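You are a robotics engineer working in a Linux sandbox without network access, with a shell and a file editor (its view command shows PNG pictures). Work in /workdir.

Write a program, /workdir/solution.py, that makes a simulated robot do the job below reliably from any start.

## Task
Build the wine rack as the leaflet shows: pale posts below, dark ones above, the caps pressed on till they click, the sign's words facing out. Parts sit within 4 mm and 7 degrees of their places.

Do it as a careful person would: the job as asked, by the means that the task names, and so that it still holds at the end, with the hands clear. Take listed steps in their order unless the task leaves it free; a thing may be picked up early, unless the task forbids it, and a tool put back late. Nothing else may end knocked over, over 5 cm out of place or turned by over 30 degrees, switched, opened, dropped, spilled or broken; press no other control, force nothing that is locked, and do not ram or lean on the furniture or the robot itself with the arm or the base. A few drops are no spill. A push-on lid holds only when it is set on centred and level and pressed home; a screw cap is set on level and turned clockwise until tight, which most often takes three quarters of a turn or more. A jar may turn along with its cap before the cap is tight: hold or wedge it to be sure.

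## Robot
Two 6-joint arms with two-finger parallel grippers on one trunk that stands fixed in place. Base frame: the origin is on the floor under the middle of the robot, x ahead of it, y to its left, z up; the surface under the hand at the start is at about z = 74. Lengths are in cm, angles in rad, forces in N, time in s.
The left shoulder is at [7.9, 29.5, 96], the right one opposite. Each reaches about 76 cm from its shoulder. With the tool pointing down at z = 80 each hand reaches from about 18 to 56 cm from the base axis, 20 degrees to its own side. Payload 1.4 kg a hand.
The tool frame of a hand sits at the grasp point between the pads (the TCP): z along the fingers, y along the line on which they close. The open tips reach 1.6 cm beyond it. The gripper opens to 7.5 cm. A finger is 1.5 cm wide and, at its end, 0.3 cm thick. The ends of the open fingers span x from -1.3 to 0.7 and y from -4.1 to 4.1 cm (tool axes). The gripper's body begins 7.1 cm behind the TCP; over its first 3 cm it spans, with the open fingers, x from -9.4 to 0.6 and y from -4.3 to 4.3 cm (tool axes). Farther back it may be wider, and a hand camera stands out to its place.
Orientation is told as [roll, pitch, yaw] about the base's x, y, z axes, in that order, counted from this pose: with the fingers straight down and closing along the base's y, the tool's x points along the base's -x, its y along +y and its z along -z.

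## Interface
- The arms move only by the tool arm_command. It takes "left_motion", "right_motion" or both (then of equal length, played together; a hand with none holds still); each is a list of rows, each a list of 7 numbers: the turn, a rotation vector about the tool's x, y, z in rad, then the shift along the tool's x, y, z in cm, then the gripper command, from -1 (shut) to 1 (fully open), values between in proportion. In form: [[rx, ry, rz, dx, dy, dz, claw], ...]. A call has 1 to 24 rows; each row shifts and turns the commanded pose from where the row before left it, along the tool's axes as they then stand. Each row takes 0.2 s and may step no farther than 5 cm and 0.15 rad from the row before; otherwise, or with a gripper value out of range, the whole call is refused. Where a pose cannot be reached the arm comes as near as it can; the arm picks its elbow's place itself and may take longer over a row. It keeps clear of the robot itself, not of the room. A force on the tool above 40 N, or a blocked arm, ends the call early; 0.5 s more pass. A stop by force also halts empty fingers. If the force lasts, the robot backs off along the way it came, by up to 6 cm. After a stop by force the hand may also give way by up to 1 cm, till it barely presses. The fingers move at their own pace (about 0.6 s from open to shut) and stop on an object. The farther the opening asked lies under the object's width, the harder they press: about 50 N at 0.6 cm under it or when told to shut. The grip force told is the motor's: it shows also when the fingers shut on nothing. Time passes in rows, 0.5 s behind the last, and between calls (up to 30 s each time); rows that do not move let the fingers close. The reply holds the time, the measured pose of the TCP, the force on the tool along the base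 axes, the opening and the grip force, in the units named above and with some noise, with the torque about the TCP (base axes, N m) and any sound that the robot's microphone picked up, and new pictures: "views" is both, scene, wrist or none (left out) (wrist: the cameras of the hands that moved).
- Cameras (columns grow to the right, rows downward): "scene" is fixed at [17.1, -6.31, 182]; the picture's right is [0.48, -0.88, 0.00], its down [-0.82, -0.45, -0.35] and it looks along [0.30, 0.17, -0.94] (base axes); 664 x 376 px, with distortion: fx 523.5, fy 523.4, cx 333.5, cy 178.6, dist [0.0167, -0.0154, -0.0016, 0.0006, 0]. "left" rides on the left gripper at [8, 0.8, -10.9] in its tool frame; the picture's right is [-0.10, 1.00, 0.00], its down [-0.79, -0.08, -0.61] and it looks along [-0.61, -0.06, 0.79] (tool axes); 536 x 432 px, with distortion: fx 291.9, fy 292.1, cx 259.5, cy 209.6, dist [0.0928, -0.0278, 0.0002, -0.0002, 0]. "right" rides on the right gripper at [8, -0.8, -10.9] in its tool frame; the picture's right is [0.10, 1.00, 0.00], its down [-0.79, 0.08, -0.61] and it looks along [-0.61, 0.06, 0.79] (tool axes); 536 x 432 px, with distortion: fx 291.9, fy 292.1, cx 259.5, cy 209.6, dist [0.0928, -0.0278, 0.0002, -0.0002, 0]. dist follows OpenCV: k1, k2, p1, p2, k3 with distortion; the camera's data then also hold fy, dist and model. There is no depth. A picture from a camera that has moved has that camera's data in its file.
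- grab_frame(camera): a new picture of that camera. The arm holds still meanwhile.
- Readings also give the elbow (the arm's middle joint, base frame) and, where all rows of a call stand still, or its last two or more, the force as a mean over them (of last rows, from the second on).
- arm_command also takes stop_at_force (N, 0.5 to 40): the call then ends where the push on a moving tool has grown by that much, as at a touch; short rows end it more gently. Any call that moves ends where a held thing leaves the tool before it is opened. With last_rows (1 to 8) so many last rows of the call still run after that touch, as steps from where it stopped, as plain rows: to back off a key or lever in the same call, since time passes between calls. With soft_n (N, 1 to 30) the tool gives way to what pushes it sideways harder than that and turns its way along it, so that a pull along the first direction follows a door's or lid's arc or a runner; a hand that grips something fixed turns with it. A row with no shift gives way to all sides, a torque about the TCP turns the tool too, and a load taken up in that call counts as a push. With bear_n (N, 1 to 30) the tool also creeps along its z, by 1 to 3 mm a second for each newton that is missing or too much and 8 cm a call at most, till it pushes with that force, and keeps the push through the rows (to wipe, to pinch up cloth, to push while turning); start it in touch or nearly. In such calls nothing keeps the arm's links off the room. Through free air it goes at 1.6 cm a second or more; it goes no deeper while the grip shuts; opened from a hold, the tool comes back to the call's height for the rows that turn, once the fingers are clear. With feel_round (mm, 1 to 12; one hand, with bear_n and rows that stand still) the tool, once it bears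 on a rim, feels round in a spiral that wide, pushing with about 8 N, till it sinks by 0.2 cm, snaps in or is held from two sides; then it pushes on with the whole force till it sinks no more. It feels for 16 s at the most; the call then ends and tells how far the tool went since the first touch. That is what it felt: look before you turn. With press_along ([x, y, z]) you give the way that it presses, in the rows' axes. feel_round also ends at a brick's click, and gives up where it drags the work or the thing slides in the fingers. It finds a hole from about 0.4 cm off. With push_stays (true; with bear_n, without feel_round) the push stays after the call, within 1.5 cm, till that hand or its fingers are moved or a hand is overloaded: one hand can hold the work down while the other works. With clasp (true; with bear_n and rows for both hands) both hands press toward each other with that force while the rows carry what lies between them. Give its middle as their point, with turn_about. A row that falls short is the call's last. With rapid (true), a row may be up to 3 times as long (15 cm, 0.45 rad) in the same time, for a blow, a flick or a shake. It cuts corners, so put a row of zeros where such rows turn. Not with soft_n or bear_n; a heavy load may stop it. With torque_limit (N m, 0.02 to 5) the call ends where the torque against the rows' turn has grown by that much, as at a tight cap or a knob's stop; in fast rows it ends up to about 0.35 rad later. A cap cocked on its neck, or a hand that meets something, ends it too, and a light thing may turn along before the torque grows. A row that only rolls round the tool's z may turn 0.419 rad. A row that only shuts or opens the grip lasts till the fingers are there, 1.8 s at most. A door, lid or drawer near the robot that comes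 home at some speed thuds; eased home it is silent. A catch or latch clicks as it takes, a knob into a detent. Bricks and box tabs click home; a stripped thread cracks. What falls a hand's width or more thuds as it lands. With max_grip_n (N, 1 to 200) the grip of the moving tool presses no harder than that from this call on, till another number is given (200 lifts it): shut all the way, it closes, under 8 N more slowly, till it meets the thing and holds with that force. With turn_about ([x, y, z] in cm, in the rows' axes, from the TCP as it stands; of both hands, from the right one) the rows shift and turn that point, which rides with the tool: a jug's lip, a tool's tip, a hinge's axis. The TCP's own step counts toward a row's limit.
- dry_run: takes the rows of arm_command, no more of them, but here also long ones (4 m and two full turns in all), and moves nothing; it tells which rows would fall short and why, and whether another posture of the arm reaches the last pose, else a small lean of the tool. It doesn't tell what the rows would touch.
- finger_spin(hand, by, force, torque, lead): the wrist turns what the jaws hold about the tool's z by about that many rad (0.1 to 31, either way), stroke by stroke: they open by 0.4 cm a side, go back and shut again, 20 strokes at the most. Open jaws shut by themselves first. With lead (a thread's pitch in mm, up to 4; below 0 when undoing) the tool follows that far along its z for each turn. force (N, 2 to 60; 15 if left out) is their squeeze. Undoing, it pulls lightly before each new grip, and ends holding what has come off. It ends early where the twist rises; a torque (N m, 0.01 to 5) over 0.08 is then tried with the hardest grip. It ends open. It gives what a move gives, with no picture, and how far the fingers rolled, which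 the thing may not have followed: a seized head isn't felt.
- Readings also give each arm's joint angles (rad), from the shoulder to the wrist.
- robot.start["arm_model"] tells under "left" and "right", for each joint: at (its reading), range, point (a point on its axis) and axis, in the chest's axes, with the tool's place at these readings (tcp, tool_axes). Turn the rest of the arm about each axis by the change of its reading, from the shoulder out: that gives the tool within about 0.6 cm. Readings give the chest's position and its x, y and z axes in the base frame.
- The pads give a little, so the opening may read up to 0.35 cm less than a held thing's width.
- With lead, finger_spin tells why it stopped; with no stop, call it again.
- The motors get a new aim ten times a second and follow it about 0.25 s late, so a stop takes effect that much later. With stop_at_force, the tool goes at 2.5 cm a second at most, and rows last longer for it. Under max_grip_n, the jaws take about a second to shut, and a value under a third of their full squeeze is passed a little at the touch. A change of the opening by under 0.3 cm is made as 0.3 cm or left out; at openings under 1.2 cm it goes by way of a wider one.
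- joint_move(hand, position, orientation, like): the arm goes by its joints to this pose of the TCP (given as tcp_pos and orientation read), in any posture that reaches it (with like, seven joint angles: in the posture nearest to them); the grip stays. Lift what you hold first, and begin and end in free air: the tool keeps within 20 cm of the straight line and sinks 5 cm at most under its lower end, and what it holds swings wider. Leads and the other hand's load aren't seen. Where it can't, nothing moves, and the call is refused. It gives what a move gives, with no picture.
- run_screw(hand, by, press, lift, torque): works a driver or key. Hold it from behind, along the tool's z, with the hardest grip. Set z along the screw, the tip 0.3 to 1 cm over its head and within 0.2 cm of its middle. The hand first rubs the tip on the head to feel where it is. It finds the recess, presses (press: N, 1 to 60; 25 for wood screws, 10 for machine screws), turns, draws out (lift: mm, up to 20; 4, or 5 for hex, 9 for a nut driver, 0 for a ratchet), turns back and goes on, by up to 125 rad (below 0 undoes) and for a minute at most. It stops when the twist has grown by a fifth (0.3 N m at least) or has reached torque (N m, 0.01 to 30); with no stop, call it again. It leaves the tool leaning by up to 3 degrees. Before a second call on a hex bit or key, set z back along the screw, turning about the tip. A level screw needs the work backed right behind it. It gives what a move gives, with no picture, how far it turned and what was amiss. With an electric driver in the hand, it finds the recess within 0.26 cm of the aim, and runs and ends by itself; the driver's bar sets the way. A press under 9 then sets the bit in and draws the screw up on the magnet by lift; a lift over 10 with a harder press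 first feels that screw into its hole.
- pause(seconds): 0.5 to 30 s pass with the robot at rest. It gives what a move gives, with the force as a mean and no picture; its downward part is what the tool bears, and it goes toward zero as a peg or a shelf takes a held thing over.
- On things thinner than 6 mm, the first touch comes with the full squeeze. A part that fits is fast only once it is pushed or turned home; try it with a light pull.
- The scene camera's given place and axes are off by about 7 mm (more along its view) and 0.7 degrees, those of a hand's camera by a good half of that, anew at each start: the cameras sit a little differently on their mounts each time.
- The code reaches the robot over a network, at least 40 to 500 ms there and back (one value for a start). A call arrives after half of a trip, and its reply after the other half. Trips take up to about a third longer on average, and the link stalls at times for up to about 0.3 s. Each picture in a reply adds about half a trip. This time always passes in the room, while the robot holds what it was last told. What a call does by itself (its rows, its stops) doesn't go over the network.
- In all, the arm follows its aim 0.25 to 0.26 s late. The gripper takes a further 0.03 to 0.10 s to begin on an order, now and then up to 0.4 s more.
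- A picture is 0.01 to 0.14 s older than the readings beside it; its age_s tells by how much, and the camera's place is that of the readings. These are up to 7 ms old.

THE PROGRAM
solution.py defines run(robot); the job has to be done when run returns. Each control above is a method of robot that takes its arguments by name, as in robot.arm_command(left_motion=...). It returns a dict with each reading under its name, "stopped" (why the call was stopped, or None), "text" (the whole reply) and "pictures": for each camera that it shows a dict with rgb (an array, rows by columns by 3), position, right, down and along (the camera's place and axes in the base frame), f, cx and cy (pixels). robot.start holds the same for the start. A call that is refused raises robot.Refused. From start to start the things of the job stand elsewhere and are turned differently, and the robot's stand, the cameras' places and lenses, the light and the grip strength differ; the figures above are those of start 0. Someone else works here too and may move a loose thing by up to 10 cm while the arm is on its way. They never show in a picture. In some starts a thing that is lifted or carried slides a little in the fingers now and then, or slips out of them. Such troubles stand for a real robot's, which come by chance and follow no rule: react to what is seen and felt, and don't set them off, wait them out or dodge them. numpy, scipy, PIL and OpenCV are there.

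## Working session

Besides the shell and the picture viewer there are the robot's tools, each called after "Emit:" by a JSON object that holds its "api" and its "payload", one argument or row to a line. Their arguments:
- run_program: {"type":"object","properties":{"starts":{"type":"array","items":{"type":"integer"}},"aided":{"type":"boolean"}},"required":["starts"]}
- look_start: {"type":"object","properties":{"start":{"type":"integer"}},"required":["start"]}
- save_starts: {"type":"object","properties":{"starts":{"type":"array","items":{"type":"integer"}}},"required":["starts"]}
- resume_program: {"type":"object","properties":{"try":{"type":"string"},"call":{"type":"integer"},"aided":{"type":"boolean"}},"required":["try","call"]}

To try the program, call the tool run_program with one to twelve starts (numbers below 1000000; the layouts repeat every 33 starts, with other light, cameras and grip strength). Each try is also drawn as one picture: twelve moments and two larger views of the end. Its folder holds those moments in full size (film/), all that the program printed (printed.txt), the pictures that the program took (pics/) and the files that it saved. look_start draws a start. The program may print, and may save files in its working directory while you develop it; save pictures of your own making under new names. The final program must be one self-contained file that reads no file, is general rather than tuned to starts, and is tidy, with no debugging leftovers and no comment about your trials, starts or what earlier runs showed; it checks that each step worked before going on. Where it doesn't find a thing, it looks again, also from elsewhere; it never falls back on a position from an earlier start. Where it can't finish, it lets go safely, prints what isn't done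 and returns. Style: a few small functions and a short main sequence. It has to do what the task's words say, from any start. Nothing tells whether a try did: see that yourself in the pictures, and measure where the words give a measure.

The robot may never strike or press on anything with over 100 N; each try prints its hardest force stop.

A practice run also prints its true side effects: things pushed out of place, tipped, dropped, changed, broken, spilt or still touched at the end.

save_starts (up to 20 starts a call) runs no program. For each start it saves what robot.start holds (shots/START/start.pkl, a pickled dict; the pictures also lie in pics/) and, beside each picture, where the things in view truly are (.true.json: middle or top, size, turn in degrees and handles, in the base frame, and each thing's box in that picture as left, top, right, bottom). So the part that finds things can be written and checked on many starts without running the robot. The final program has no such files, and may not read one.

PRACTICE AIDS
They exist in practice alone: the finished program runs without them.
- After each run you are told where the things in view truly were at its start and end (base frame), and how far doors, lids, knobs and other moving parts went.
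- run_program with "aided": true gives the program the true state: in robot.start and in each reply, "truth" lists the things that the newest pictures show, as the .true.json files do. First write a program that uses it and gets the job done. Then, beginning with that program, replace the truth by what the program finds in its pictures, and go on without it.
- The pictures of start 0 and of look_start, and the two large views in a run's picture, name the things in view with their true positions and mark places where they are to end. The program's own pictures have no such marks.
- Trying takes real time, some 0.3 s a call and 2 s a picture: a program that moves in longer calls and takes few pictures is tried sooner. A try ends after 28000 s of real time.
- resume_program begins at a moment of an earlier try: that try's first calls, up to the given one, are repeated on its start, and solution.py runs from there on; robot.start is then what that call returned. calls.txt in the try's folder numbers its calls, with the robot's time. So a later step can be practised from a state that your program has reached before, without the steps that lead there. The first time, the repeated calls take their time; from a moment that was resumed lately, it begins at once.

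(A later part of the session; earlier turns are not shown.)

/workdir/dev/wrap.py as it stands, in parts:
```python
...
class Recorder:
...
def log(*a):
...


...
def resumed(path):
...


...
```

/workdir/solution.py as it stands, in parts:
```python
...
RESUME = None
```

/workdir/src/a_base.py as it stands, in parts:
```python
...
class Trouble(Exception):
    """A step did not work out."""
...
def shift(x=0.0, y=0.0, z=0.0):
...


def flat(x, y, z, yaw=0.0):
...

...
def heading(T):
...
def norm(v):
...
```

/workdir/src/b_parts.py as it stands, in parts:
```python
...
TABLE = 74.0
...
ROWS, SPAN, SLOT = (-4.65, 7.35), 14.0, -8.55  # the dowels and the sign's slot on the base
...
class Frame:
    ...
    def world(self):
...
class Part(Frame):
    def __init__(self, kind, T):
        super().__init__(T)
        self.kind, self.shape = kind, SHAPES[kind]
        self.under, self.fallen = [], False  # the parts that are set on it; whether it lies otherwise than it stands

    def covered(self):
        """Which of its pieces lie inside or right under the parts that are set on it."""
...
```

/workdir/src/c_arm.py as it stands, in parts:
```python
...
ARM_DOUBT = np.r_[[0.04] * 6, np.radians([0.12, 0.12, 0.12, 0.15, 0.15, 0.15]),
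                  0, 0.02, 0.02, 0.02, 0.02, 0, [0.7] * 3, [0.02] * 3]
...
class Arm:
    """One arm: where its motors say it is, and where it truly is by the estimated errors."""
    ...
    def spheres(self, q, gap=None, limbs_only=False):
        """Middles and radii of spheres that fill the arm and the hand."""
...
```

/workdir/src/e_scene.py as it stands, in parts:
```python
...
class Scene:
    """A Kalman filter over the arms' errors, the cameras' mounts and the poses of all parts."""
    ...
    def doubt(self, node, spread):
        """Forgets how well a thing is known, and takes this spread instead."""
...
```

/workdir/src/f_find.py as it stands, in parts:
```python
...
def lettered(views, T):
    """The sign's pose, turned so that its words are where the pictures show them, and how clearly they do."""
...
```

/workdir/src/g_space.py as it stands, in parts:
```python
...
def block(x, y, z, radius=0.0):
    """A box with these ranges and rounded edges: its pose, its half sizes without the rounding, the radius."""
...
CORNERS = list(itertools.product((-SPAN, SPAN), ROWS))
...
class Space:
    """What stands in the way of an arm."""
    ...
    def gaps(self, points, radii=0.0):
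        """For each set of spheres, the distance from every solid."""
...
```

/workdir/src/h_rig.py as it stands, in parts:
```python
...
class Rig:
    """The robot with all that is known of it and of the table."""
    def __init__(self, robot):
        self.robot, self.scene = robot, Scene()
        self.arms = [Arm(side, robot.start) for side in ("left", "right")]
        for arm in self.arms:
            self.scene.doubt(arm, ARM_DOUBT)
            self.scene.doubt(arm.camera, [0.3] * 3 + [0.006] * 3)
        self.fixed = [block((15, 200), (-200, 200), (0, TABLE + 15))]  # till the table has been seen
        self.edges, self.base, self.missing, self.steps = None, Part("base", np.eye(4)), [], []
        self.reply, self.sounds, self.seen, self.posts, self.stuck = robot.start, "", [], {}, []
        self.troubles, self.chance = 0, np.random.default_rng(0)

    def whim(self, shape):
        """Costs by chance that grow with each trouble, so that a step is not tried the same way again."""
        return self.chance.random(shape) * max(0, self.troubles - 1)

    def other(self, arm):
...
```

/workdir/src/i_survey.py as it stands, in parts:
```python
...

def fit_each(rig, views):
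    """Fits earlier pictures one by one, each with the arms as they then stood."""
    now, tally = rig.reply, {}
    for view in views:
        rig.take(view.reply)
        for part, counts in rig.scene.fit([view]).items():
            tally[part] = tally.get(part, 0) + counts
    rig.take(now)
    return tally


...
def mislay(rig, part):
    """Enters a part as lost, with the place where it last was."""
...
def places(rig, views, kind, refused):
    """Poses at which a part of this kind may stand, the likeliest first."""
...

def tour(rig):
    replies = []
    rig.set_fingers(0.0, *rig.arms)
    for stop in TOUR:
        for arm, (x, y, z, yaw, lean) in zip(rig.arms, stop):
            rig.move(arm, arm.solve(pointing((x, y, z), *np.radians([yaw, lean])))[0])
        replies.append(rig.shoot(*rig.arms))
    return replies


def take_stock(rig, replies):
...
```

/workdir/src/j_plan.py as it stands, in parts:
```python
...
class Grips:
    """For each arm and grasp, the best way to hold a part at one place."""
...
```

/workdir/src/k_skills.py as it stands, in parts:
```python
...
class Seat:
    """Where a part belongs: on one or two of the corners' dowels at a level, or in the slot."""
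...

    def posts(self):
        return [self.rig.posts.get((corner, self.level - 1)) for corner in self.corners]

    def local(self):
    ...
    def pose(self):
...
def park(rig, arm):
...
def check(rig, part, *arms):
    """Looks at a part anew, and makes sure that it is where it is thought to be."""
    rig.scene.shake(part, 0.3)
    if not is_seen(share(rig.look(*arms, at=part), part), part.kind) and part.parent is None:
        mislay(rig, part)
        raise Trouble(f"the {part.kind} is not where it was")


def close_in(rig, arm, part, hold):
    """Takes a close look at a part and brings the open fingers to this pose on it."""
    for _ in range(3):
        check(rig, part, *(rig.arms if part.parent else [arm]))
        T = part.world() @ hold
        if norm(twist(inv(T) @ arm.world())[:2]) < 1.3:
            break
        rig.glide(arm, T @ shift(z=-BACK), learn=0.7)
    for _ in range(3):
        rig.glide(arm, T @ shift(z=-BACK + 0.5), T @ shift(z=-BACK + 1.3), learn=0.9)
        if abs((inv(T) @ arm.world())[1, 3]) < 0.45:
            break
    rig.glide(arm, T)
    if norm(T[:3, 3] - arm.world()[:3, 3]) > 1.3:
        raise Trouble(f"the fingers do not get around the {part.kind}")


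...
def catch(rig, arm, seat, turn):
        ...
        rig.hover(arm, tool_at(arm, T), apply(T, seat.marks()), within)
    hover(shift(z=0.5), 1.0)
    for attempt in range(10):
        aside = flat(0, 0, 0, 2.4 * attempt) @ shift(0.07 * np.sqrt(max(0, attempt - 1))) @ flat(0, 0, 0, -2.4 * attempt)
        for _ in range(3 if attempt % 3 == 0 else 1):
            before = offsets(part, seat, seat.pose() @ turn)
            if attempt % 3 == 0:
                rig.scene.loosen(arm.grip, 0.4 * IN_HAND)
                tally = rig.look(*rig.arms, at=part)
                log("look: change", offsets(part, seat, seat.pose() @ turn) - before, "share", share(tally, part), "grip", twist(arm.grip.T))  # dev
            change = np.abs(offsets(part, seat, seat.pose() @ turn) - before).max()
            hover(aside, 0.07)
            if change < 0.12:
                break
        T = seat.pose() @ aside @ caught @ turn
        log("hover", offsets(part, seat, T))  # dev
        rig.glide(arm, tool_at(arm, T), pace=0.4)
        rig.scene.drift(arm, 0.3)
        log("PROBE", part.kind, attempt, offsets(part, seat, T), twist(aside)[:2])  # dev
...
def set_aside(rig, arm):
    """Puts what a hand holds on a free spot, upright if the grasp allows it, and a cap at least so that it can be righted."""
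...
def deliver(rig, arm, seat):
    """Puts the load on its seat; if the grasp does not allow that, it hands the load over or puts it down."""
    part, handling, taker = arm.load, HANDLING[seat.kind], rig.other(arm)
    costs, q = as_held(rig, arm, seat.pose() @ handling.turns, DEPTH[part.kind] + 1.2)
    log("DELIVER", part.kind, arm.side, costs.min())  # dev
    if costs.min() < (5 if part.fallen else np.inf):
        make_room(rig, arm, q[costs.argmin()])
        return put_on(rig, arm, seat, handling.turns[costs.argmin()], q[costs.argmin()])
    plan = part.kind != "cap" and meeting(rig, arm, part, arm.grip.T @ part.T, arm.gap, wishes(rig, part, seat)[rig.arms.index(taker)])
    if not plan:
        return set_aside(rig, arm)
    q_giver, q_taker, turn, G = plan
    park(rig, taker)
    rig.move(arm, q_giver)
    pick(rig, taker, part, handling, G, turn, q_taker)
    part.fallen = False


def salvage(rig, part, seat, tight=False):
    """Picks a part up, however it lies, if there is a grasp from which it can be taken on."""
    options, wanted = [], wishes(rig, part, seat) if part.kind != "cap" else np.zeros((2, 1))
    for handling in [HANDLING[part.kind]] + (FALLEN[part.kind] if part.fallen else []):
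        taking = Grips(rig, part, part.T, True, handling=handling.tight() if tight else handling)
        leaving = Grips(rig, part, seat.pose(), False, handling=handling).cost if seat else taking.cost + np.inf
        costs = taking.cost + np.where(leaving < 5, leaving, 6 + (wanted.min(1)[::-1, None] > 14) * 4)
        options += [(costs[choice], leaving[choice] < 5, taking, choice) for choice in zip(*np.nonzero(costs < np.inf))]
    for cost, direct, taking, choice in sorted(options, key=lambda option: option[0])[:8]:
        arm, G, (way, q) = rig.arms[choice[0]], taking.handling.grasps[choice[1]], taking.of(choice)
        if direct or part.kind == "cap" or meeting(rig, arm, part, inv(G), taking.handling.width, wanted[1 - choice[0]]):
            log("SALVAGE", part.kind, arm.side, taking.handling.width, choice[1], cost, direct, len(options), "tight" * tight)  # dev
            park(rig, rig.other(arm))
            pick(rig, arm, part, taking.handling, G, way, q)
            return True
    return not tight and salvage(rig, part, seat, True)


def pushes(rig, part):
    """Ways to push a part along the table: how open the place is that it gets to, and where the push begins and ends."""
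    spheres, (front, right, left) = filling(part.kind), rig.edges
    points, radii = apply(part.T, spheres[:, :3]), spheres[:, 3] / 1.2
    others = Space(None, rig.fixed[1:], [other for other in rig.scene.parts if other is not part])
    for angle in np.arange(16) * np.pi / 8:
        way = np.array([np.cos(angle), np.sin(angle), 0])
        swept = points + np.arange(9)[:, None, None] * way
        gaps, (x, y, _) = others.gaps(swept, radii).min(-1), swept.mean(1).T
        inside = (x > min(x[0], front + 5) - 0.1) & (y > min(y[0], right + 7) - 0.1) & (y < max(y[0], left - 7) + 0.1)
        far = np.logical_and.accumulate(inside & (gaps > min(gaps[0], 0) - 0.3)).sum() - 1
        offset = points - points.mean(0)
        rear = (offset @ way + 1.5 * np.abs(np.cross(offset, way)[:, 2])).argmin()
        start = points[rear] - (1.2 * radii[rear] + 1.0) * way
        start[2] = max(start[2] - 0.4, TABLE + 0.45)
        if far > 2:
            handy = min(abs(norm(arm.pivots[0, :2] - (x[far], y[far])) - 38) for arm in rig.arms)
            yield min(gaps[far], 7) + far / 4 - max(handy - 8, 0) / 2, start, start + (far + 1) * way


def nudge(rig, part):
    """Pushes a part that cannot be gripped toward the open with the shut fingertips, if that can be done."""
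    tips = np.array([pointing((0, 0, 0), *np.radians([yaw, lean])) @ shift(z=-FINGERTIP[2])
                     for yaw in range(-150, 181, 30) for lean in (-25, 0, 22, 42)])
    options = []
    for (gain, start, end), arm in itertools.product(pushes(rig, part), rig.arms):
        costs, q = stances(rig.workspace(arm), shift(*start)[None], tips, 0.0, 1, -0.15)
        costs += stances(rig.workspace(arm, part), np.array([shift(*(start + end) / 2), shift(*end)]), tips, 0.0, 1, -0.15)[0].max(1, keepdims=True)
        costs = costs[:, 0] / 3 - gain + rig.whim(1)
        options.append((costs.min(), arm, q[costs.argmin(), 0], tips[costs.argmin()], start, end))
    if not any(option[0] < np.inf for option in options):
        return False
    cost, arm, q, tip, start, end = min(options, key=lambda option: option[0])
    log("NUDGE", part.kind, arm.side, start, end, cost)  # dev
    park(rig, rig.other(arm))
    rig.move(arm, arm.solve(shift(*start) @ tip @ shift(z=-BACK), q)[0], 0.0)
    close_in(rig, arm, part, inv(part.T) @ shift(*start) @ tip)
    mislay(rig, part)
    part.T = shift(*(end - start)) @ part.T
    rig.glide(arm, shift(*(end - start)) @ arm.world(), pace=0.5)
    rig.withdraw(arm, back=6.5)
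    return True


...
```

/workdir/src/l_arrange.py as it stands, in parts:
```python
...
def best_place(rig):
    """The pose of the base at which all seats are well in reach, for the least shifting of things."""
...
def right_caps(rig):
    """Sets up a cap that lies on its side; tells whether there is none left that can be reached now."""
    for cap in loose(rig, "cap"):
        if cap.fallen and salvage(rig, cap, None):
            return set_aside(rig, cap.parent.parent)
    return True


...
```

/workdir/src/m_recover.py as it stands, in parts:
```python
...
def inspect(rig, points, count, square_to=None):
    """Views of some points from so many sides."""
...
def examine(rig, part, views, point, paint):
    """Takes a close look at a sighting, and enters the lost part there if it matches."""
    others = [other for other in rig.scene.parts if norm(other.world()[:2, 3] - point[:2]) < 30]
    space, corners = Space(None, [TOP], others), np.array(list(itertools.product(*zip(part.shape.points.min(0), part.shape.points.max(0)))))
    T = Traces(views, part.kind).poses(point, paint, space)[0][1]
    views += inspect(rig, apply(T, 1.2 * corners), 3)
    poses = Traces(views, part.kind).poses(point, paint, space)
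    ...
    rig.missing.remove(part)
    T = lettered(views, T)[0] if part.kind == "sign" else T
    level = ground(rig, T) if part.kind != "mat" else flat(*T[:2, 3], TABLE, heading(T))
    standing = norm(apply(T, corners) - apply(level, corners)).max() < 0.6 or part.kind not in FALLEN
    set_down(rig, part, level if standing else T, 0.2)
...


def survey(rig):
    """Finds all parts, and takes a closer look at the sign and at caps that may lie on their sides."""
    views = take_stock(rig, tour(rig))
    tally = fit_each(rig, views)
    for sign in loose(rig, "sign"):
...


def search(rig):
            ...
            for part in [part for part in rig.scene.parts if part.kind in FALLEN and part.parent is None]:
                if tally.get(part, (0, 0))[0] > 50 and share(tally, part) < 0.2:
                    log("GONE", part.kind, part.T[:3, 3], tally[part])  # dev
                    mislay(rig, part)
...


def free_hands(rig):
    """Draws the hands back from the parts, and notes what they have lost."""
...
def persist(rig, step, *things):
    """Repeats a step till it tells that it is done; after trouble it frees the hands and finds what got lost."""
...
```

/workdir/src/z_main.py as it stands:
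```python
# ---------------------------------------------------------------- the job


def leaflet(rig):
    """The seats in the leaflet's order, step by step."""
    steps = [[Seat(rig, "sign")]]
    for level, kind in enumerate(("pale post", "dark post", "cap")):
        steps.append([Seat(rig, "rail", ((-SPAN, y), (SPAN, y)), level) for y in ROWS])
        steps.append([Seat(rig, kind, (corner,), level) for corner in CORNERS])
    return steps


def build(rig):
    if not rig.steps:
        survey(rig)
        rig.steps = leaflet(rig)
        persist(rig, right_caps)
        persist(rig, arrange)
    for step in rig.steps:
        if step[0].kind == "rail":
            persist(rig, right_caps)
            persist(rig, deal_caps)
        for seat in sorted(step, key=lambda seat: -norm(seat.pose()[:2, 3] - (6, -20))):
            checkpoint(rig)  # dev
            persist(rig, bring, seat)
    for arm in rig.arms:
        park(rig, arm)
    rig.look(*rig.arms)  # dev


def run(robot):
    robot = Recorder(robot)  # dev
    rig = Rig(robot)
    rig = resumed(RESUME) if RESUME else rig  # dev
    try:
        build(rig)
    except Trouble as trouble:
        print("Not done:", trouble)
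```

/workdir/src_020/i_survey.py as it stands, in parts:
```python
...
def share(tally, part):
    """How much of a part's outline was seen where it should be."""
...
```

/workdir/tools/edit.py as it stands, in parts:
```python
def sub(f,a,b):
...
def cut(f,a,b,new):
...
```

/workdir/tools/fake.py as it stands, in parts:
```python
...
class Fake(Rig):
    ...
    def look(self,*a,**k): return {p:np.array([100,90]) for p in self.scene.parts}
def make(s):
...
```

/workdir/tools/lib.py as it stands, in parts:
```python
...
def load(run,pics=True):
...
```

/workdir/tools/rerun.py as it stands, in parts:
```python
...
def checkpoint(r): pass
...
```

```bash
cd /workdir && cat src/f_find.py; cat tools/rescue.py; cat tools/fake.py; cat tools/edit.py
```

```text
# ---------------------------------------------------------------- finding parts in a plan of the table

CELL = 0.4
PLAN = np.stack(np.meshgrid(np.arange(8, 84, CELL), np.arange(-64, 84, CELL), indexing="ij"), -1)


def plan_view(views, paint, height):
    """From -1 to 1: how much the views agree that there is this paint at this height over the table."""
    points = np.dstack([PLAN, np.full(PLAN.shape[:2], TABLE + height)])
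    total, weights = 0, 1e-2
    for view in views:
        pixels, depth = view.camera.project(view.T, points)
        weight = (sample(view.taken, pixels) == 0) * (depth > 5) * (35 / norm(points - view.T[:3, 3])) ** 4
        total, weights = total + weight * (2 * sample(view.paint[paint], pixels) - 1), weights + weight
    return (total / weights).astype(np.float32)


# For each kind: its paint, the heights at which that shows, its half length and half width.
LOOKS = {"base": (DARK, [BOARD], 16, 9.85), "mat": (BLUE, [MAT], 10.4, 9), "rail": (WOOD, [0, 1.4], 15.6, 1.1),
         "pale post": (WOOD, [1.5, 3.5, 5.5, 7.5], 0.8, 0.8), "dark post": (DARK, [1.5, 3.5, 5.5, 7.5], 0.8, 0.8),
         "cap": (BRASS, [0.5, 1.6], 0.8, 0.8), "stand": (WOOD, [0.4], 4.5, 2.05), "sign": (BLACK, [2.2, 4.0], 3.2, 0.4)}


def footprint(points, T, half, margin=0.0):
    """How much of each cell lies within a rectangle."""
    local = (points - T[:2, 3]) @ T[:2, :2]
    return np.clip((np.add(half, margin) - np.abs(local)) / CELL + 0.5, 0, 1).prod(-1)


def table_edges(views):
    """The table's front edge (x) and its right and left edges (y)."""
    other = plan_view(views, OTHER, 0) - plan_view(views, GREY, 0)
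    xs, ys = PLAN[:, 0, 0], PLAN[0, :, 1]
    front = xs[np.cumsum(other[:, np.abs(ys - 10) < 45].mean(1) + 0.1)[xs < 35].argmax()]
    across = np.cumsum(other[(xs > front + 3) & (xs < front + 35)].mean(0))
    return front, ys[across[ys < -30].argmax()], ys[np.where(ys > 40, across, np.inf).argmin()]


def candidates(views, kind, taken, edges):
    """Places at which the pictures look like a part of this kind, the likeliest first."""
    paint, heights, *half = LOOKS[kind]
    plan = np.mean([plan_view(views, paint, h) for h in heights], 0)
    for part in taken:
        plan -= (plan + 1) * footprint(PLAN, part.world(), LOOKS[part.kind][2:], 0.5)
    reach = np.arange(-int((norm(half) + 2) / CELL), int((norm(half) + 2) / CELL) + 1) * CELL
    cells = np.stack(np.meshgrid(reach, reach, indexing="ij"), -1)
    yaws, scores = np.arange(0, np.pi, 0.8 / half[0]) if half[0] > 1 else [0.0], []
    for yaw in yaws:
        inner, near, far = (footprint(cells, flat(0, 0, 0, yaw), half, margin) for margin in (0, 0.6, 1.4))
        kernel = 0.6 * inner / inner.sum() - 0.4 * (far - near) / (far - near).sum()
        scores.append(cv2.filter2D(plan, -1, kernel.astype(np.float32), borderType=cv2.BORDER_CONSTANT))
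    score, turn = np.max(scores, 0), np.argmax(scores, 0)
    score[(PLAN[..., 0] < edges[0]) | (PLAN[..., 1] < edges[1]) | (PLAN[..., 1] > edges[2])] = -1
    while True:
        best = np.unravel_index(score.argmax(), score.shape)
        T = flat(*PLAN[best], TABLE, yaws[turn[best]])
        yield score[best], T
        score[footprint(PLAN, T, 2 * np.array(half)) > 0] = -1


# ---------------------------------------------------------------- finding one part, however it lies

LIES = {"rail": [(k * QUARTER, 0, 0) for k in (1, 2, 3)], "sign": [(QUARTER, 0, 0)], "cap": [(0, QUARTER, 0), (0, np.pi, 0)],
        "pale post": [(0, QUARTER, 0)], "dark post": [(0, QUARTER, 0)]}  # the turns by which a kind can come to lie


class Traces:
    """What some views show of a kind's paints that no known part accounts for."""

    def __init__(self, views, kind):
        self.views, self.kind, self.shape = views, kind, SHAPES[kind]
        paints = set(self.shape.paints) if "post" in kind else {LOOKS[kind][0]}
        self.maps = {paint: [view.unexplained(paint) for view in views] for paint in paints}

    def votes(self, points, paint):
        """From -1 to 1: how much the views agree that there is such paint at these points."""
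        total, weight = 0, 1
        for view, image in zip(self.views, self.maps[paint]):
            pixels, depth = view.camera.project(view.T, points)
            vote = sample(image, pixels) * (depth > 5)
            total, weight = total + vote, weight + np.abs(vote)
        return total / weight

    def sightings(self, edges, base):
        """Points on the table or the rack at which a paint shows, with that paint, the likeliest first."""
        plan, heights = PLAN[::2, ::2], np.r_[0.6:6:0.9, 6:29:1.4]
        grid = np.array([np.dstack([plan, np.full(plan.shape[:2], TABLE + height)]) for height in heights])
        x, y, z = np.moveaxis(grid, -1, 0)
        possible = (x > edges[0]) & (y > edges[1]) & (y < edges[2])
        possible &= (z < TABLE + 6) | (footprint(plan, base.T, LOOKS["base"][2:], 3) > 0)
        scores = np.array([[self.votes(plane, paint) for plane in grid] for paint in self.maps])
        scores = (ndimage.gaussian_filter(scores, (0, 0.5, 0.6, 0.6)) - (z - TABLE) / 300) * possible
        while scores.max() > 0.4:
            paint, *cell = np.unravel_index(scores.argmax(), scores.shape)
            point = grid[tuple(cell)]
            log("sighting", self.kind, point, scores.max())  # dev
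            yield point, list(self.maps)[paint]
            scores[..., norm(plan - point[:2]) < 6] = 0

    def poses(self, point, paint, space):
        """For each lie and heading, the pose around a point that fills the traces best and stays out of other things."""
        rng, shape, found = np.random.default_rng(0), self.shape, []
        piece = np.repeat(np.arange(len(shape.paints)), np.diff(shape.ends))
        inner = shape.middles[piece] + 0.85 * (shape.points - shape.middles[piece]) - shape.middle
        marks = {p: rng.permutation(inner[shape.paints[piece] == p])[:60 // len(self.maps)] for p in self.maps}
        cloud, spread = np.vstack(list(marks.values())), 0.6 / np.r_[1, 1, 1, [1.5, 0.75] * norm(inner).max(keepdims=True)]
        for lie, quarter in itertools.product([(0, 0, 0)] + LIES.get(self.kind, []), range(4)):
            guesses = np.c_[np.zeros((600, 3)), rng.normal(0, 0.08, 600), (quarter + rng.random(600)) * QUARTER]
            for turn in range(11):
                T = np.tile(np.eye(4), (len(guesses), 1, 1))
                T[:, :3, :3] = (Rot.from_euler("yz", guesses[:, 3:]) * Rot.from_rotvec(lie)).as_matrix()
                if not turn:
                    guesses[:, :3] = point - apply(T, rng.choice(marks[paint], (600, 1)))[:, 0] * rng.random((600, 1)) ** 0.3
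                T[:, :3, 3] = guesses[:, :3]
                scores = np.mean([self.votes(apply(T, marks[p]), p).mean(1) for p in marks], 0)
                scores += 0.2 * np.minimum(0, space.gaps(apply(T, cloud[::2]), 0.1).min(1))
                best = guesses[np.argsort(-scores)[:20]]
                guesses = np.vstack([best, np.repeat(best, 15, 0) + 0.8 ** turn * rng.normal(0, spread, (300, 5))])
            found.append((scores.max(), T[scores.argmax()] @ shift(*-shape.middle)))
        return sorted(found, key=lambda pair: -pair[0])


def best_match(parts, views, kind, poses):
    """Fits a part to all views at once from each of some poses; gives the one that matches best, and how well."""
    scene, part, views, trials = Scene(), Part(kind, np.eye(4)), [copy.copy(view) for view in views], []
    scene.parts = [Part(other.kind, other.world()) for other in parts] + [part]
    for other in scene.parts:
        scene.doubt(other, 0.15 * RESTING)
    for view in views:
        view.camera = copy.copy(view.camera)
        view.camera.parent, view.camera.T = None, view.T
        scene.doubt(view.camera, [0.07] * 3 + [0.002] * 3)
    before, reach = scene.snapshot(), np.ptp(part.shape.points, axis=0) / 2
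    spread = np.r_[0.3 + reach / 15, 0.25 / np.maximum(np.roll(reach, 1), np.roll(reach, 2)) * [1, 1, reach[0] != reach[1]]]
    for T in poses:
        scene.restore(before)
        part.T = T
        scene.doubt(part, spread)
        tally = scene.fit(views)
        expected, hits = tally.get(part, (0, 0))
        trials.append((hits - expected / 2, share(tally, part), part.T))
        log("   match", hits, expected, apply(part.T, part.shape.middle), part.T[:3, 0], part.T[:3, 2])  # dev
    return max(trials, key=lambda trial: trial[0])[1:]


def lettered(views, T):
    """The sign's pose, turned so that its words are where the pictures show them, and how clearly they do."""
    line, trials = np.array([[(x, -0.3, z) for x in np.linspace(-2.0, 2.0, 40)] for z in (2.9, 3.2, 3.5)]), []
    for axis in np.eye(4, 3):
        W = T @ pose((0, 0, 2.1), np.pi * axis) @ shift(z=-2.1)
        score = 0.1 * W[2, 2]
        for view in views:
            pixels, depth = view.camera.project(view.T, apply(W, line))
            facing = unit(W[:3, 3] - view.T[:3, 3]) @ W[:3, 1]
            bare = (sample(view.paint[BLACK] + view.paint[GREY], pixels) > 0.4) & (sample(view.blind, pixels) == 0)
            if facing > 0.2 and depth.min() > 5 and bare.mean() > 0.7:
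                green = np.log(sample(view.rgb, pixels)[..., 1] + 8)
                score += facing * np.clip(np.abs(green - ndimage.uniform_filter1d(green, 9))[bare].mean() / 0.04 - 1, -1, 2)
        trials.append((score, W))
    score, W = max(trials, key=lambda trial: trial[0])
    log("lettered", [round(t[0], 2) for t in trials])  # dev
    return W, score - max(other for other, V in trials if V[:3, 1] @ W[:3, 1] < 0)
# rescue.py kind seeds... : planning test with a fallen part
import sys; sys.path.insert(0,'/workdir/tools')
from fake import *
lib.FRICTION*=0; lib.STIFFNESS*=1e6; lib.PATIENCE=2
def settle(rig,part,T):
    if part.kind=='cap' and T[2,2]>.8 or T[2,2]>.99: set_down(rig,part,ground(rig,T),.1); return
    R=T[:3,:3]; k=np.abs(R[2]).argmax() if part.kind in('rail','sign') else None
    if k is None and R[2,2]<-.9: pass
    elif k is None: z=unit(R[:,2]*[1,1,0]); x=np.array([0,0,-1.]); R=np.c_[x,np.cross(z,x),z]
    else: R=Rot.align_vectors([[0,0,np.sign(R[2,k])]],[R[:,k]])[0].as_matrix()@R
    W=np.eye(4); W[:3,:3]=R; W[:3,3]=apply(T,part.shape.middle)-R@part.shape.middle; W[2,3]+=TABLE-apply(W,part.shape.points)[:,2].min()
    set_down(rig,part,W,.1); part.fallen=bool(W[2,2]<.99)
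def search(rig):
    for p in list(rig.missing): rig.missing.remove(p); settle(rig,p,p.T)
lib.search=search
pick0=lib.pick
def pick(rig,arm,part,h,*a): rig.width=h.width; steps.append('pick'+arm.side[0].upper()+'%.1f'%h.width); return pick0(rig,arm,part,h,*a)
lib.pick=pick
def lg(*a):
    if a[0]=='TROUBLE': steps.append('!'+str(a[1])[:34])
    if a[0]=='NUDGE': steps.append('nudge%s%s'%(a[2][0],(a[4]-a[3])[:2].round().astype(int)))
    if a[0]=='SALVAGE' and a[-1]: steps.append('tight')
    if a[0]=='ASIDE': steps.append('aside%.0f'%a[4])
    if a[0]=='meeting': steps.append('m%.0f'%a[4])
    if '-v' in sys.argv and a[0] in('SALVAGE','DELIVER','meeting','ASIDE','CARRY'): print('  ',*a)
lib.log=lg
kind=sys.argv[1].replace('_',' ')
for seed in [int(a) for a in sys.argv[2:] if a[0]!='-']:
    rng=np.random.default_rng(seed); s=[4,5,8,12,19,24,25,29][seed%8]; rig=make(s); rig.steps=leaflet(rig); seats=sum(rig.steps,[])
    n=rng.choice([i for i,x in enumerate(seats) if x.kind==kind])
    for x in seats[:n]: x.receive(sorted(loose(rig,x.kind),key=lambda p:p.T[0,3])[0])
    part=loose(rig,kind)[0]; seat=seats[n]; P0=part.T[:2,3].copy()
    for p in loose(rig,kind)[1:]: rig.scene.parts.remove(p)
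    for a in rig.arms: a.q=a.aim=a.parked
    for _ in range(300):
        t=rng.random(); lie=LIES[kind][rng.integers(len(LIES[kind]))]; xy=P0*(1-t)+t*seat.pose()[:2,3]+rng.normal(0,6,2)
        yaw=rng.uniform(-np.pi,np.pi) if kind!='rail' else heading(part.T)+rng.normal(0,.5)+np.pi*rng.integers(2)
        settle(rig,part,flat(*xy,TABLE,yaw)@pose(turn=lie)@shift(*-part.shape.middle)); pts=apply(part.T,filling(kind)[:,:3])
        if Space(None,[],[p for p in rig.scene.parts if p is not part]).gaps(pts,filling(kind)[:,3]).min()>-.1 and pts[:,0].min()>rig.edges[0] and pts[:,1].min()>rig.edges[1]: break
    steps=[]; t=time.time(); desc='%d L%d n%d at %.0f,%.0f x%s z%s'%(seed,s,n,*xy,part.T[:3,0].round(1),part.T[:3,2].round(1)); lib.Rig.whim=Rig.whim
    try: persist(rig,bring,seat); r='ok'
    except Trouble as e: r='FAIL'
    print(' '.join(desc.split()),r,' '.join(x for i,x in enumerate(steps) if x not in steps[:i] or x[0] not in '!m')[:130],'%.0fs'%(time.time()-t),flush=True)
# planning test with a perfect robot and perfect perception
import sys; sys.path.insert(0,'/workdir/tools')
from lib import *
import lib,types
class Fake(Rig):
    def play(self,paths,rest=1,**o):
        for arm,path in paths.items():
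            self.rows=getattr(self,'rows',0)+len(arm.rows(path)[0])+rest+3
            arm.aim=arm.q=path[-1]
            arm.gap=arm.opening if arm.opening>0 else arm.gap if arm.load else self.width or .8
        self.sounds='click' if any(a.load and a.load.kind=='cap' for a in self.arms) else ''
    def align(self,arm): arm.astray=False
    def look(self,*a,**k): return {p:np.array([100,90]) for p in self.scene.parts}
def make(s):
    D=pickle.load(open(f'/workdir/view/layout{s}.pkl','rb')); rig=Fake(types.SimpleNamespace(start=start(s))); rig.width=0
    for k,T in D['parts']: set_down(rig,rig.base if k=='base' else Part(k,T),flat(*T[:2,3],74 if k=='base' else T[2,3],heading(T)),.1)
    rig.edges=D['edges']; rig.fixed=room(rig.edges)
    for arm,(x,y,z,yaw,lean) in zip(rig.arms,TOUR[-1]): arm.aim=arm.q=arm.solve(pointing((x,y,z),*np.radians([yaw,lean])))[0]; arm.opening=arm.gap=0
    return rig
if __name__=='__main__':
    verbose='-v' in sys.argv
    def lg(*a):
        if verbose and a[0] in('CARRY','viewpoint','move','BASE','vp') or a[0]=='BASE' or a[0]=='TROUBLE' and str(a[1]) not in seen and not seen.add(str(a[1])): print(*[f'{x:.1f}' if isinstance(x,float) else x for x in a])
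        if a[0] in('SALVAGE','DELIVER','meeting','ASIDE'): print(' ',*a)
        if a[0]=='SALVAGE': rig.width=a[3]
        if a[0]=='DELIVER': rig.width=HANDLING[a[1]].width
        if a[0]=='CARRY': rig.width=HANDLING[a[1]].width; carries.append(a[1][0]+a[5][0].upper()+'%.0f'%(a[-1]+a[-2]))
    lib.log=lg; lib.FRICTION*=0; lib.STIFFNESS*=1e6; lib.checkpoint=lambda r:None; lib.survey=lambda *a:None
    for s in [int(a) for a in sys.argv[1:] if a[0]!='-']:
        rig=make(s); t=time.time(); carries=[]; seen=set()
        try: build(rig); r='ok'
        except Trouble as e:
            r=str(e); pickle.dump([(p.kind,p.world(),p.parent is None) for p in rig.scene.parts],open(f'/workdir/view/fail{s}.pkl','wb'))
            seat=next((x for st in rig.steps for x in st if x.part is None),None)
            for seat in [x for st in rig.steps for x in st if x.part is None and x.kind==seat.kind and x.level==seat.level] if loose(rig,seat.kind) else []:
                print('  seat',seat.pose()[:3,3],Grips(rig,loose(rig,seat.kind)[0],seat.pose(),False).cost.min(1))
            for p in loose(rig,seat.kind): print('  part',p.T[:3,3],'%.0f'%np.degrees(heading(p.T)),Grips(rig,p,p.T,True).cost.min(1),len(free_spots(rig,p)),rig.edges[0].round())
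        print(s,r,len(carries),' '.join(carries),'%.0fs'%(time.time()-t),'sim %.0fs'%(rig.rows*.2 if hasattr(rig,'rows') else 0),flush=True)
def sub(f,a,b):
    p='/workdir/src/'+f; s=open(p).read(); assert a in s,(f,a); open(p,'w').write(s.replace(a,b))
def cut(f,a,b,new):
    p='/workdir/src/'+f; s=open(p).read(); i=s.index(a); j=s.index(b,i) if b else len(s); open(p,'w').write(s[:i]+new+s[j:])
```

```bash
cd /workdir && cat tools/lib.py tools/truth.py | head -70; ls runs/026_start20 | grep -v -E "^my|^fit|^state" ; cat runs/026_start20/printed.txt | head -20
```

```text
import glob,pickle,sys,os,time,json
for _f in sorted(glob.glob('/workdir/src/*.py')): exec(compile(open(_f).read(),_f,'exec'))
def log(*a): print(*a)
sys.path.insert(0,'/workdir/tools')
from mont import mont
np.set_printoptions(precision=2,suppress=True,linewidth=170)
def load(run,pics=True):
    d=f'/workdir/runs/{run}'; L=[]
    with open(d+'/log.pkl','rb') as f:
        while True:
            try: n,name,kw,r=pickle.load(f)
            except EOFError: break
            r['pictures']={c:{**p,'rgb':cv2.imread(d+'/'+p['file'])[...,::-1].copy()} for c,p in r['pics'].items()} if pics else {}
            r.update(n=n,call=name,kw=kw); L.append(r)
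    return L
def start(s): return pickle.load(open(f'/workdir/shots/{s}/start.pkl','rb'))
def draw(v,z=1,gain=1.3):
    im=cv2.resize(np.clip(v.rgb[...,::-1]*gain,0,255).astype(np.uint8),None,fx=z,fy=z,interpolation=cv2.INTER_CUBIC)
    e=getattr(v,'edges',None)
    if e is not None:
        px=e.place()[0]; m=e.misses()[0]
        for q,d,g in zip(px,m,e.good): cv2.circle(im,tuple(np.round((q+.5)*z-.5).astype(int).tolist()),1,(255,0,0) if not g else (0,255,0) if abs(d)<1 else (0,0,255),-1)
    return im
KIND={'rack base':'base','scalloped rail':'rail','pale post':'pale post','dark post':'dark post','slate sign':'sign','brass cap':'cap'}
def truths(L):
    T={}
    for d in L:
        for t in d.get('truth') or []:
            if t['name'] in KIND: T[(t['name'],tuple(np.round(t['centre'][:2])))]=(KIND[t['name']],flat(*t['centre'][:2],t['foot_top_z'][0],np.radians(t['yaw'])))
    return list(T.values())
import sys; sys.path.insert(0,'/workdir/tools')
from lib import *
run,name=sys.argv[1:3]; ns=list(map(int,sys.argv[3:]))
for d in load(run,False):
    if d['n'] in ns:
        for t in d.get('truth') or []:
            if name in t['name']: print(d['n'],t['name'],t['centre'],t['foot_top_z'],t['yaw'],t.get('size'),t.get('tilt',''))
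calls.txt
est.pkl
film
film.png
log.pkl
pics
printed.txt
solution.py
```

```bash
cd /workdir && cat > tools/t19.py <<'EOF'
import pickle,glob,numpy as np,collections
for d in sorted(glob.glob('/workdir/runs/01[4-9]_*')+glob.glob('/workdir/runs/02*')):
    L=[]
    try:
        with open(d+'/log.pkl','rb') as f:
            while True:
                try: L.append(pickle.load(f))
                except EOFError: break
    except FileNotFoundError: continue
    known=collections.defaultdict(list); out=[]; hands=[]
    for n,name,kw,r in L:
        if 'left_tcp_pos' in r: hands.append((r['left_tcp_pos'],r['left_gripper_force'],r['left_finger_gap'])); hands.append((r['right_tcp_pos'],r['right_gripper_force'],r['right_finger_gap']))
        for t in r.get('truth') or []:
            c=np.array(t['centre']); k=known[t['name']]
            if any(np.linalg.norm(c-x)<1.0 for x in k): continue
            k.append(c)
            if n<45: continue
            H=np.array([h[0] for h in hands if h[1]>15 and h[2]>0.3] or [(0,0,0)])
            dist=np.linalg.norm(H-c,axis=1).min()
            if t['foot_top_z'][0]<75.2 and (dist>7 and t['name']!='rack base' or t['name']=='rack base'): out.append('%s@%d(%.0f,%.0f)'%(t['name'].split()[-1],n,*c[:2]))
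    print(d[-11:].strip('/s'),' '.join(out)[:170])
EOF
python3 tools/t19.py
```

```text
014_start10 
014_start25 
014_start32 
014_start4 
015_start10 rail@66(24,36)
015_start25 
015_start32 
015_start4 
016_start10 
016_start25 
016_start32 
016_start4 
017_start0 post@489(20,8) post@489(25,18) post@490(66,-26) post@491(64,-9) post@492(62,3)
017_start10 
017_start25 
017_start3 
018_start1 
018_start11 
018_start14 
018_start16 
018_start17 
018_start18 
018_start5 
018_start6 
018_start8 
018_start9 
019_start19 
019_start20 
019_start21 
019_start22 
019_start24 
019_start26 
019_start27 
019_start28 
019_start31 
020_start0 
020_start1 base@59(38,8) base@60(37,7)
020_start10 
020_start19 
020_start3 
020_start4 rail@528(50,51)
020_start6 rail@65(25,42)
020_start9 
021_start0 
022_start0 
023_start0 
024_start0 
025_start0 post@382(49,-14)
025_start19 
025_start4 
025_start6 rail@87(39,45) rail@403(58,44)
026_start17 post@175(43,-7)
026_start20 
026_start28 cap@78(71,-12) leaflet@84(75,13)
026_start31 base@47(34,4)
```

```bash
cd /workdir && cat > tools/t19.py <<'EOF'
import pickle,glob,numpy as np,collections
N={'rack base':1,'scalloped rail':6,'pale post':4,'dark post':4,'slate sign':1}
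for d in sorted(glob.glob('/workdir/runs/0*')):
    L=[]
    try:
        with open(d+'/log.pkl','rb') as f:
            while True:
                try: L.append(pickle.load(f))
                except EOFError: break
    except FileNotFoundError: continue
    known=collections.defaultdict(list); out=[]
    for n,name,kw,r in L:
        for t in r.get('truth') or []:
            c=np.array(t['centre']); k=known[t['name']]
            if any(np.linalg.norm(c-x)<0.8 for x in k) or t['foot_top_z'][0]>74.9: continue
            k.append(c)
            if len(k)>N.get(t['name'],4 if 'cap' in t['name'] else 1): out.append('%s@%d(%.0f,%.0f)'%(t['name'].split()[-1],n,*c[:2]))
    if out: print(d[-11:].strip('/s'),len(L),' '.join(out)[:150])
EOF
python3 tools/t19.py
```

```text
Traceback (most recent call last):
  File "/workdir/tools/t19.py", line 12, in <module>
    for n,name,kw,r in L:
        ^^^^^^^^^^^
ValueError: too many values to unpack (expected 4)
```

```bash
cd /workdir && sed -i 's/for n,name,kw,r in L:/for n,name,kw,r in (x for x in L if len(x)==4):/' tools/t19.py && python3 tools/t19.py
```

```text
009_start0 10 base@3(47,11) base@4(46,12) base@5(45,12) base@6(44,12) base@7(42,12) base@8(41,12)
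015_start10 68 rail@66(24,36)
016_start10 353 rail@54(24,30) rail@127(24,23) rail@130(24,23)
016_start25 372 post@170(53,50) post@208(54,50)
016_start32 348 sign@262(23,-11) sign@333(26,-11)
016_start4 427 rail@258(28,47)
017_start0 817 base@29(41,10) post@346(24,31) rail@476(45,40) rail@477(45,39) rail@478(45,39) rail@489(37,12) post@489(20,8) post@489(25,18) post@490(66,-26) post@49
017_start10 391 base@29(42,7)
020_start0 618 base@43(39,10)
020_start1 643 base@59(38,8) base@60(37,7) rail@245(40,48) rail@334(37,47)
020_start10 560 base@29(44,6) rail@74(24,29) rail@222(32,27) rail@234(31,26) post@306(48,-28) post@306(48,-33) rail@387(35,26) rail@389(35,27) rail@442(35,26)
020_start19 683 rail@238(40,45) rail@312(39,46) rail@331(48,12)
020_start3 619 base@29(44,3)
020_start4 683 rail@115(24,47) rail@173(21,47) rail@174(21,46) post@349(52,3) post@461(52,-29) rail@528(50,51)
020_start6 155 base@29(40,6) rail@65(25,42)
020_start9 516 base@30(40,3)
025_start0 616 base@43(39,10) post@382(49,-14) post@383(38,-18)
025_start4 525 post@325(51,-22)
025_start6 540 base@29(40,6) rail@87(39,45) rail@403(58,44)
026_start17 860 sign@27(32,-12) post@175(43,-7)
026_start20 508 sign@30(25,-6) sign@31(25,-5)
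026_start28 549 base@29(41,7) base@30(41,6) cap@86(52,27)
026_start31 487 base@47(34,4)
```

```bash
cd /workdir && cat > tools/t20.py <<'EOF'
import pickle,glob,numpy as np
for d in sorted(glob.glob('/workdir/runs/02[056]*')):
    S=[]
    with open(d+'/est.pkl','rb') as f:
        while True:
            try: n,parts,_=pickle.load(f)
            except EOFError: break
            t=sum((p[3] for p in parts if p[3] is not None and (p[0]=='base' or p[2]=='seated')),np.zeros(2))
            if t[0]>60: S.append((t[1]/(t[0]+4),n,int(t[0]),any(p[2]=='held' for p in parts)))
    S.sort(); print(d[-11:],len(S),'median %.2f'%np.median([s[0] for s in S]),' '.join('%.2f@%d/%d%s'%(*s[:3],'h'*s[3]) for s in S[:5]))
EOF
python3 tools/t20.py
```

```text
/020_start0 78 median 0.80 0.18@27/137h 0.21@32/113 0.46@506/301 0.47@557/626h 0.48@578/622h
/020_start1 79 median 0.82 0.40@437/328h 0.40@583/125 0.56@43/120h 0.61@37/143 0.62@48/152
020_start10 79 median 0.78 0.45@128/259h 0.49@130/264h 0.49@189/104 0.52@513/353 0.55@138/314h
020_start19 131 median 0.74 0.38@293/243 0.46@224/149h 0.50@477/66 0.52@571/291 0.52@503/289
/020_start3 85 median 0.76 0.51@382/249 0.54@407/289 0.55@209/137 0.56@360/223 0.57@164/266h
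/020_start4 98 median 0.72 0.42@48/171h 0.46@204/231h 0.47@151/228h 0.48@193/219h 0.48@188/261h
/020_start6 17 median 0.68 0.63@116/261h 0.65@100/289h 0.66@92/271h 0.66@75/307h 0.66@80/290h
/020_start9 67 median 0.82 0.39@49/406h 0.39@52/403h 0.42@59/342h 0.46@117/305h 0.49@318/306
/025_start0 87 median 0.82 0.20@32/129 0.37@27/137h 0.44@588/303 0.55@121/126 0.56@210/143
025_start19 70 median 0.82 0.43@495/66 0.51@67/302h 0.57@406/116 0.61@287/169 0.63@73/242
/025_start4 68 median 0.79 0.39@50/163h 0.46@130/253h 0.48@125/248h 0.51@123/248h 0.53@138/276h
/025_start6 66 median 0.84 0.57@494/421 0.58@294/108 0.64@104/472h 0.67@272/155 0.67@99/457h
026_start17 124 median 0.79 0.26@858/135 0.37@791/107 0.38@830/146 0.40@844/140 0.42@817/145
026_start20 59 median 0.78 0.30@463/120 0.52@115/343h 0.53@118/352h 0.54@271/244h 0.54@123/380h
026_start28 75 median 0.85 0.33@502/111 0.46@84/76h 0.56@348/253 0.63@38/94 0.63@524/399
026_start31 63 median 0.76 0.44@310/260 0.47@291/329 0.49@43/188 0.50@143/230h 0.53@139/232h
```

```bash
cd /workdir && cp -r src src_026b && cat > /tmp/e1.py <<'EOF'
import sys; sys.path.insert(0,'/workdir/tools')
from edit import *
# caps are always stood up first
sub('k_skills.py','''    if costs.min() < (5 if part.fallen else np.inf):
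''','''    if costs.min() < (5 * (part.kind != "cap") if part.fallen else np.inf):
''')
sub('k_skills.py','''        leaving = Grips(rig, part, seat.pose(), False, handling=handling).cost if seat else taking.cost + np.inf
''','''        leaving = taking.cost + np.inf if part.kind == "cap" else Grips(rig, part, seat.pose(), False, handling=handling).cost
''')
sub('k_skills.py','def salvage(rig, part, seat, tight=False):','def salvage(rig, part, seat=None, tight=False):')
sub('l_arrange.py','salvage(rig, cap, None)','salvage(rig, cap)')
# nudges do not return
sub('b_parts.py','''        self.under, self.fallen = [], False  # the parts that are set on it; whether it lies otherwise than it stands
''','''        self.under, self.fallen = [], False  # the parts that are set on it; whether it lies otherwise than it stands
        self.pushed_from = []
''')
sub('k_skills.py','''        if far > 2:
''','''        if far > 2 and all(norm(part.T[:3, 3] + far * way - place) > 3 for place in part.pushed_from):
''')
sub('k_skills.py','''    if not any(option[0] < np.inf for option in options):
''','''    if len(part.pushed_from) > 3 or not any(option[0] < np.inf for option in options):
''')
sub('k_skills.py','''    mislay(rig, part)
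    part.T = shift(*(end - start)) @ part.T
''','''    mislay(rig, part)
    part.pushed_from.append(part.T[:3, 3])
    part.T = shift(*(end - start)) @ part.T
''')
# a survey can be begun anew
cut('h_rig.py','        self.robot, self.scene = robot, Scene()','    def whim','''        self.robot, self.reply, self.sounds, self.seen = robot, robot.start, "", []
        self.arms = [Arm(side, robot.start) for side in ("left", "right")]
        self.base, self.steps, self.posts, self.stuck = Part("base", np.eye(4)), [], {}, []
        self.troubles, self.chance = 0, np.random.default_rng(0)
        self.forget()

    def forget(self):
        """Begins with nothing known of the table and of the arms' errors."""
        self.scene, self.edges, self.missing = Scene(), None, []
        self.fixed = [block((15, 200), (-200, 200), (0, TABLE + 15))]
        for arm in self.arms:
            arm.errors = np.zeros(len(ARM_DOUBT))
            self.scene.doubt(arm, ARM_DOUBT)
            self.scene.doubt(arm.camera, [0.3] * 3 + [0.006] * 3)

''')
sub('i_survey.py','''def tour(rig):
    replies = []
''','''def tour(rig):
    """Pictures of the whole table; after trouble they are taken from other places."""
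    replies = []
''')
sub('i_survey.py','''        for arm, (x, y, z, yaw, lean) in zip(rig.arms, stop):
''','''        for arm, (x, y, z, yaw, lean) in zip(rig.arms, stop + bool(rig.troubles) * rig.chance.uniform(0, 4, (2, 5))):
''')
sub('m_recover.py','''    views = take_stock(rig, tour(rig))
''','''    rig.forget()
    views = take_stock(rig, tour(rig))
''')
# a rack that has been moved
sub('k_skills.py','''                tally = rig.look(*rig.arms, at=part)
                log("look: change"''','''                tally = rig.look(*rig.arms, at=part)
                check_rack(rig, tally)
                log("look: change"''')
sub('k_skills.py','''def close_in(rig, arm, part, hold):''','''def check_rack(rig, tally):
    """Makes sure that some pictures have shown the rack where it is thought to be."""
    expected, hits = sum((tally[part] for part in tally if rig.base in (part, part.parent)), np.zeros(2))
    if expected > 120 and hits < 0.27 * expected:
        mislay(rig, rig.base)
        raise Trouble("the rack is not where it was")


def close_in(rig, arm, part, hold):''')
sub('m_recover.py','''if norm(other.world()[:2, 3] - point[:2]) < 30]''','''if norm(other.world()[:2, 3] - point[:2]) < 30 and other.parent is not part]''')
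sub('m_recover.py','''    T = lettered(views, T)[0] if part.kind == "sign" else T
''','''    T = lettered(views, T)[0] if part.kind == "sign" else T
    T = T @ flat(0, 0, 0, np.pi) if part is rig.base and T[:2, 0] @ part.T[:2, 0] < 0 else T
''')
sub('m_recover.py','''                if tally.get(part, (0, 0))[0] > 50 and share(tally, part) < 0.2:
''','''                if is_gone(tally, part):
''')
sub('i_survey.py','''def fit_each(rig, views):''','''def is_gone(tally, part):
    """Whether a part's place was well in view, and it was not there."""
    return tally.get(part, (0, 0))[0] > 50 and share(tally, part) < 0.2


def fit_each(rig, views):''')
sub('k_skills.py','''    def posts(self):
''','''    def __str__(self):
        return f"the {self.kind}" + "".join(f" at {corner}" for corner in self.corners[:1]) + f" of level {self.level + 1}"

    def posts(self):
''')
open('/workdir/src/z_main.py','w').write('''# ---------------------------------------------------------------- the job


def leaflet(rig):
    """The seats in the leaflet's order, step by step."""
    steps = [[Seat(rig, "sign")]]
    for level, kind in enumerate(("pale post", "dark post", "cap")):
        steps.append([Seat(rig, "rail", ((-SPAN, y), (SPAN, y)), level) for y in ROWS])
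        steps.append([Seat(rig, kind, (corner,), level) for corner in CORNERS])
    return steps


def prepare(rig):
    """Finds the parts, and lays them out so that the hands reach them all."""
    for step in (survey, right_caps, arrange):
        persist(rig, step)


def build(rig):
    """Fills the seats, in each step the far ones first."""
    for step in rig.steps:
        if step[0].kind == "rail":
            persist(rig, right_caps)
            persist(rig, deal_caps)
        for seat in sorted(step, key=lambda seat: -norm(seat.pose()[:2, 3] - (6, -20))):
            checkpoint(rig)  # dev
            persist(rig, bring, seat)


def look_over(rig):
    """Looks at the finished rack from two sides; a seat whose part does not show counts as empty."""
    seats = sum(rig.steps, [])
    tally = fit_each(rig, inspect(rig, np.array([seat.pose()[:3, 3] for seat in seats]), 2))
    log("LOOKED", [(seat.kind[0], *tally.get(seat.part, (0, 0))) for seat in seats if share(tally, seat.part) < 0.5])  # dev
    for seat in seats:
        seat.part = None if is_gone(tally, seat.part) else seat.part


def retire(rig):
    """Puts down what the hands still hold, and takes them clear of the rack."""
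    with contextlib.suppress(Trouble):
        free_hands(rig)
    for arm in rig.arms:
        with contextlib.suppress(Trouble):
            if arm.load:
                set_aside(rig, arm)
                park(rig, arm)
    rig.look(*rig.arms)  # dev


def run(robot):
    robot = Recorder(robot)  # dev
    rig = Rig(robot)
    rig.steps = leaflet(rig)
    rig = resumed(RESUME) if RESUME else rig  # dev
    try:
        prepare(rig)
        build(rig)
        look_over(rig)
    except Trouble as trouble:
        print("Stopped:", trouble)
    retire(rig)
    empty = [str(seat) for seat in sum(rig.steps, []) if not seat.part]
    print("Not done: " + ", ".join(empty) if empty else "The rack is built.")
''')
sub('z_main.py','''    for step in (survey, right_caps, arrange):
''','''    if RESUME: return  # dev
    for step in (survey, right_caps, arrange):
''')
EOF
python3 /tmp/e1.py && python3 tools/build.py && sed -i 's/        try: build(rig); r=.ok./        try: rig.steps=leaflet(rig); lib.RESUME=None; prepare(rig); build(rig); r="ok"/; s/lib.survey=lambda \*a:None/lib.survey=lambda *a:True/' tools/fake.py && grep -n "prepare" tools/fake.py && cat > tools/t21.py <<'EOF'
from fake import *
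lib.log=lambda *a:None
for s in map(int,sys.argv[1:]):
    rig=make(s); rig.steps=leaflet(rig); T=best_place(rig)
    parts=[Part("base",T)]+[Part(x.kind,T@x.local()) for x in sum(rig.steps,[])]
    print(s,T[:2,3].round(),round(np.degrees(heading(T))),[round(float(Space(a,[],parts).gaps(*a.spheres(a.parked,0.)).min()),1) for a in rig.arms],end='; ',flush=True)
EOF
cd tools && (OMP_NUM_THREADS=1 python3 t21.py $(seq 0 16) > /tmp/a.txt & OMP_NUM_THREADS=1 python3 t21.py $(seq 17 32) > /tmp/b.txt; wait; cat /tmp/a.txt /tmp/b.txt)
```

```text
built 2248 lines
31:        try: rig.steps=leaflet(rig); lib.RESUME=None; prepare(rig); build(rig); r="ok"
0 [40.  9.] -56 [11.0, 28.1]; 1 [38.  6.] -67 [13.5, 23.3]; 2 [40. 12.] 72 [8.8, 28.9]; 3 [44.  3.] 172 [21.3, 27.9]; 4 [35. 13.] -90 [6.1, 29.0]; 5 [35.  6.] -97 [12.3, 22.8]; 6 [40.  6.] -70 [14.4, 23.7]; 7 [36. -6.] -89 [22.9, 12.2]; 8 [41.  6.] -69 [14.3, 24.4]; 9 [40.  3.] 176 [22.0, 26.7]; 10 [42.  6.] -115 [16.7, 23.8]; 11 [40. 12.] 71 [8.9, 28.8]; 12 [37. -6.] -180 [29.5, 18.0]; 13 [34.  6.] -176 [19.1, 25.5]; 14 [40. -6.] -77 [24.1, 13.9]; 15 [42.  6.] -10 [16.0, 33.3]; 16 [38.  6.] -75 [13.7, 22.8]; 17 [37.  5.] 168 [18.6, 29.0]; 18 [40.  6.] -80 [13.5, 23.1]; 19 [38. 11.] -83 [8.9, 26.8]; 20 [40. 12.] 166 [11.7, 36.1]; 21 [42.  0.] -105 [19.1, 19.1]; 22 [45.  2.] 177 [23.7, 25.6]; 23 [36.  3.] 91 [14.9, 19.9]; 24 [35.  2.] 178 [22.2, 23.5]; 25 [40.  7.] -89 [11.9, 24.1]; 26 [36.  0.] -89 [17.6, 17.5]; 27 [40.  3.] 173 [21.3, 27.4]; 28 [38.  6.] -74 [13.7, 22.8]; 29 [41.  9.] -26 [10.2, 35.1]; 30 [42. -3.] -177 [29.3, 19.8]; 31 [38. 12.] -173 [15.9, 32.7]; 32 [38. 12.] -75 [8.1, 28.1]; 
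```

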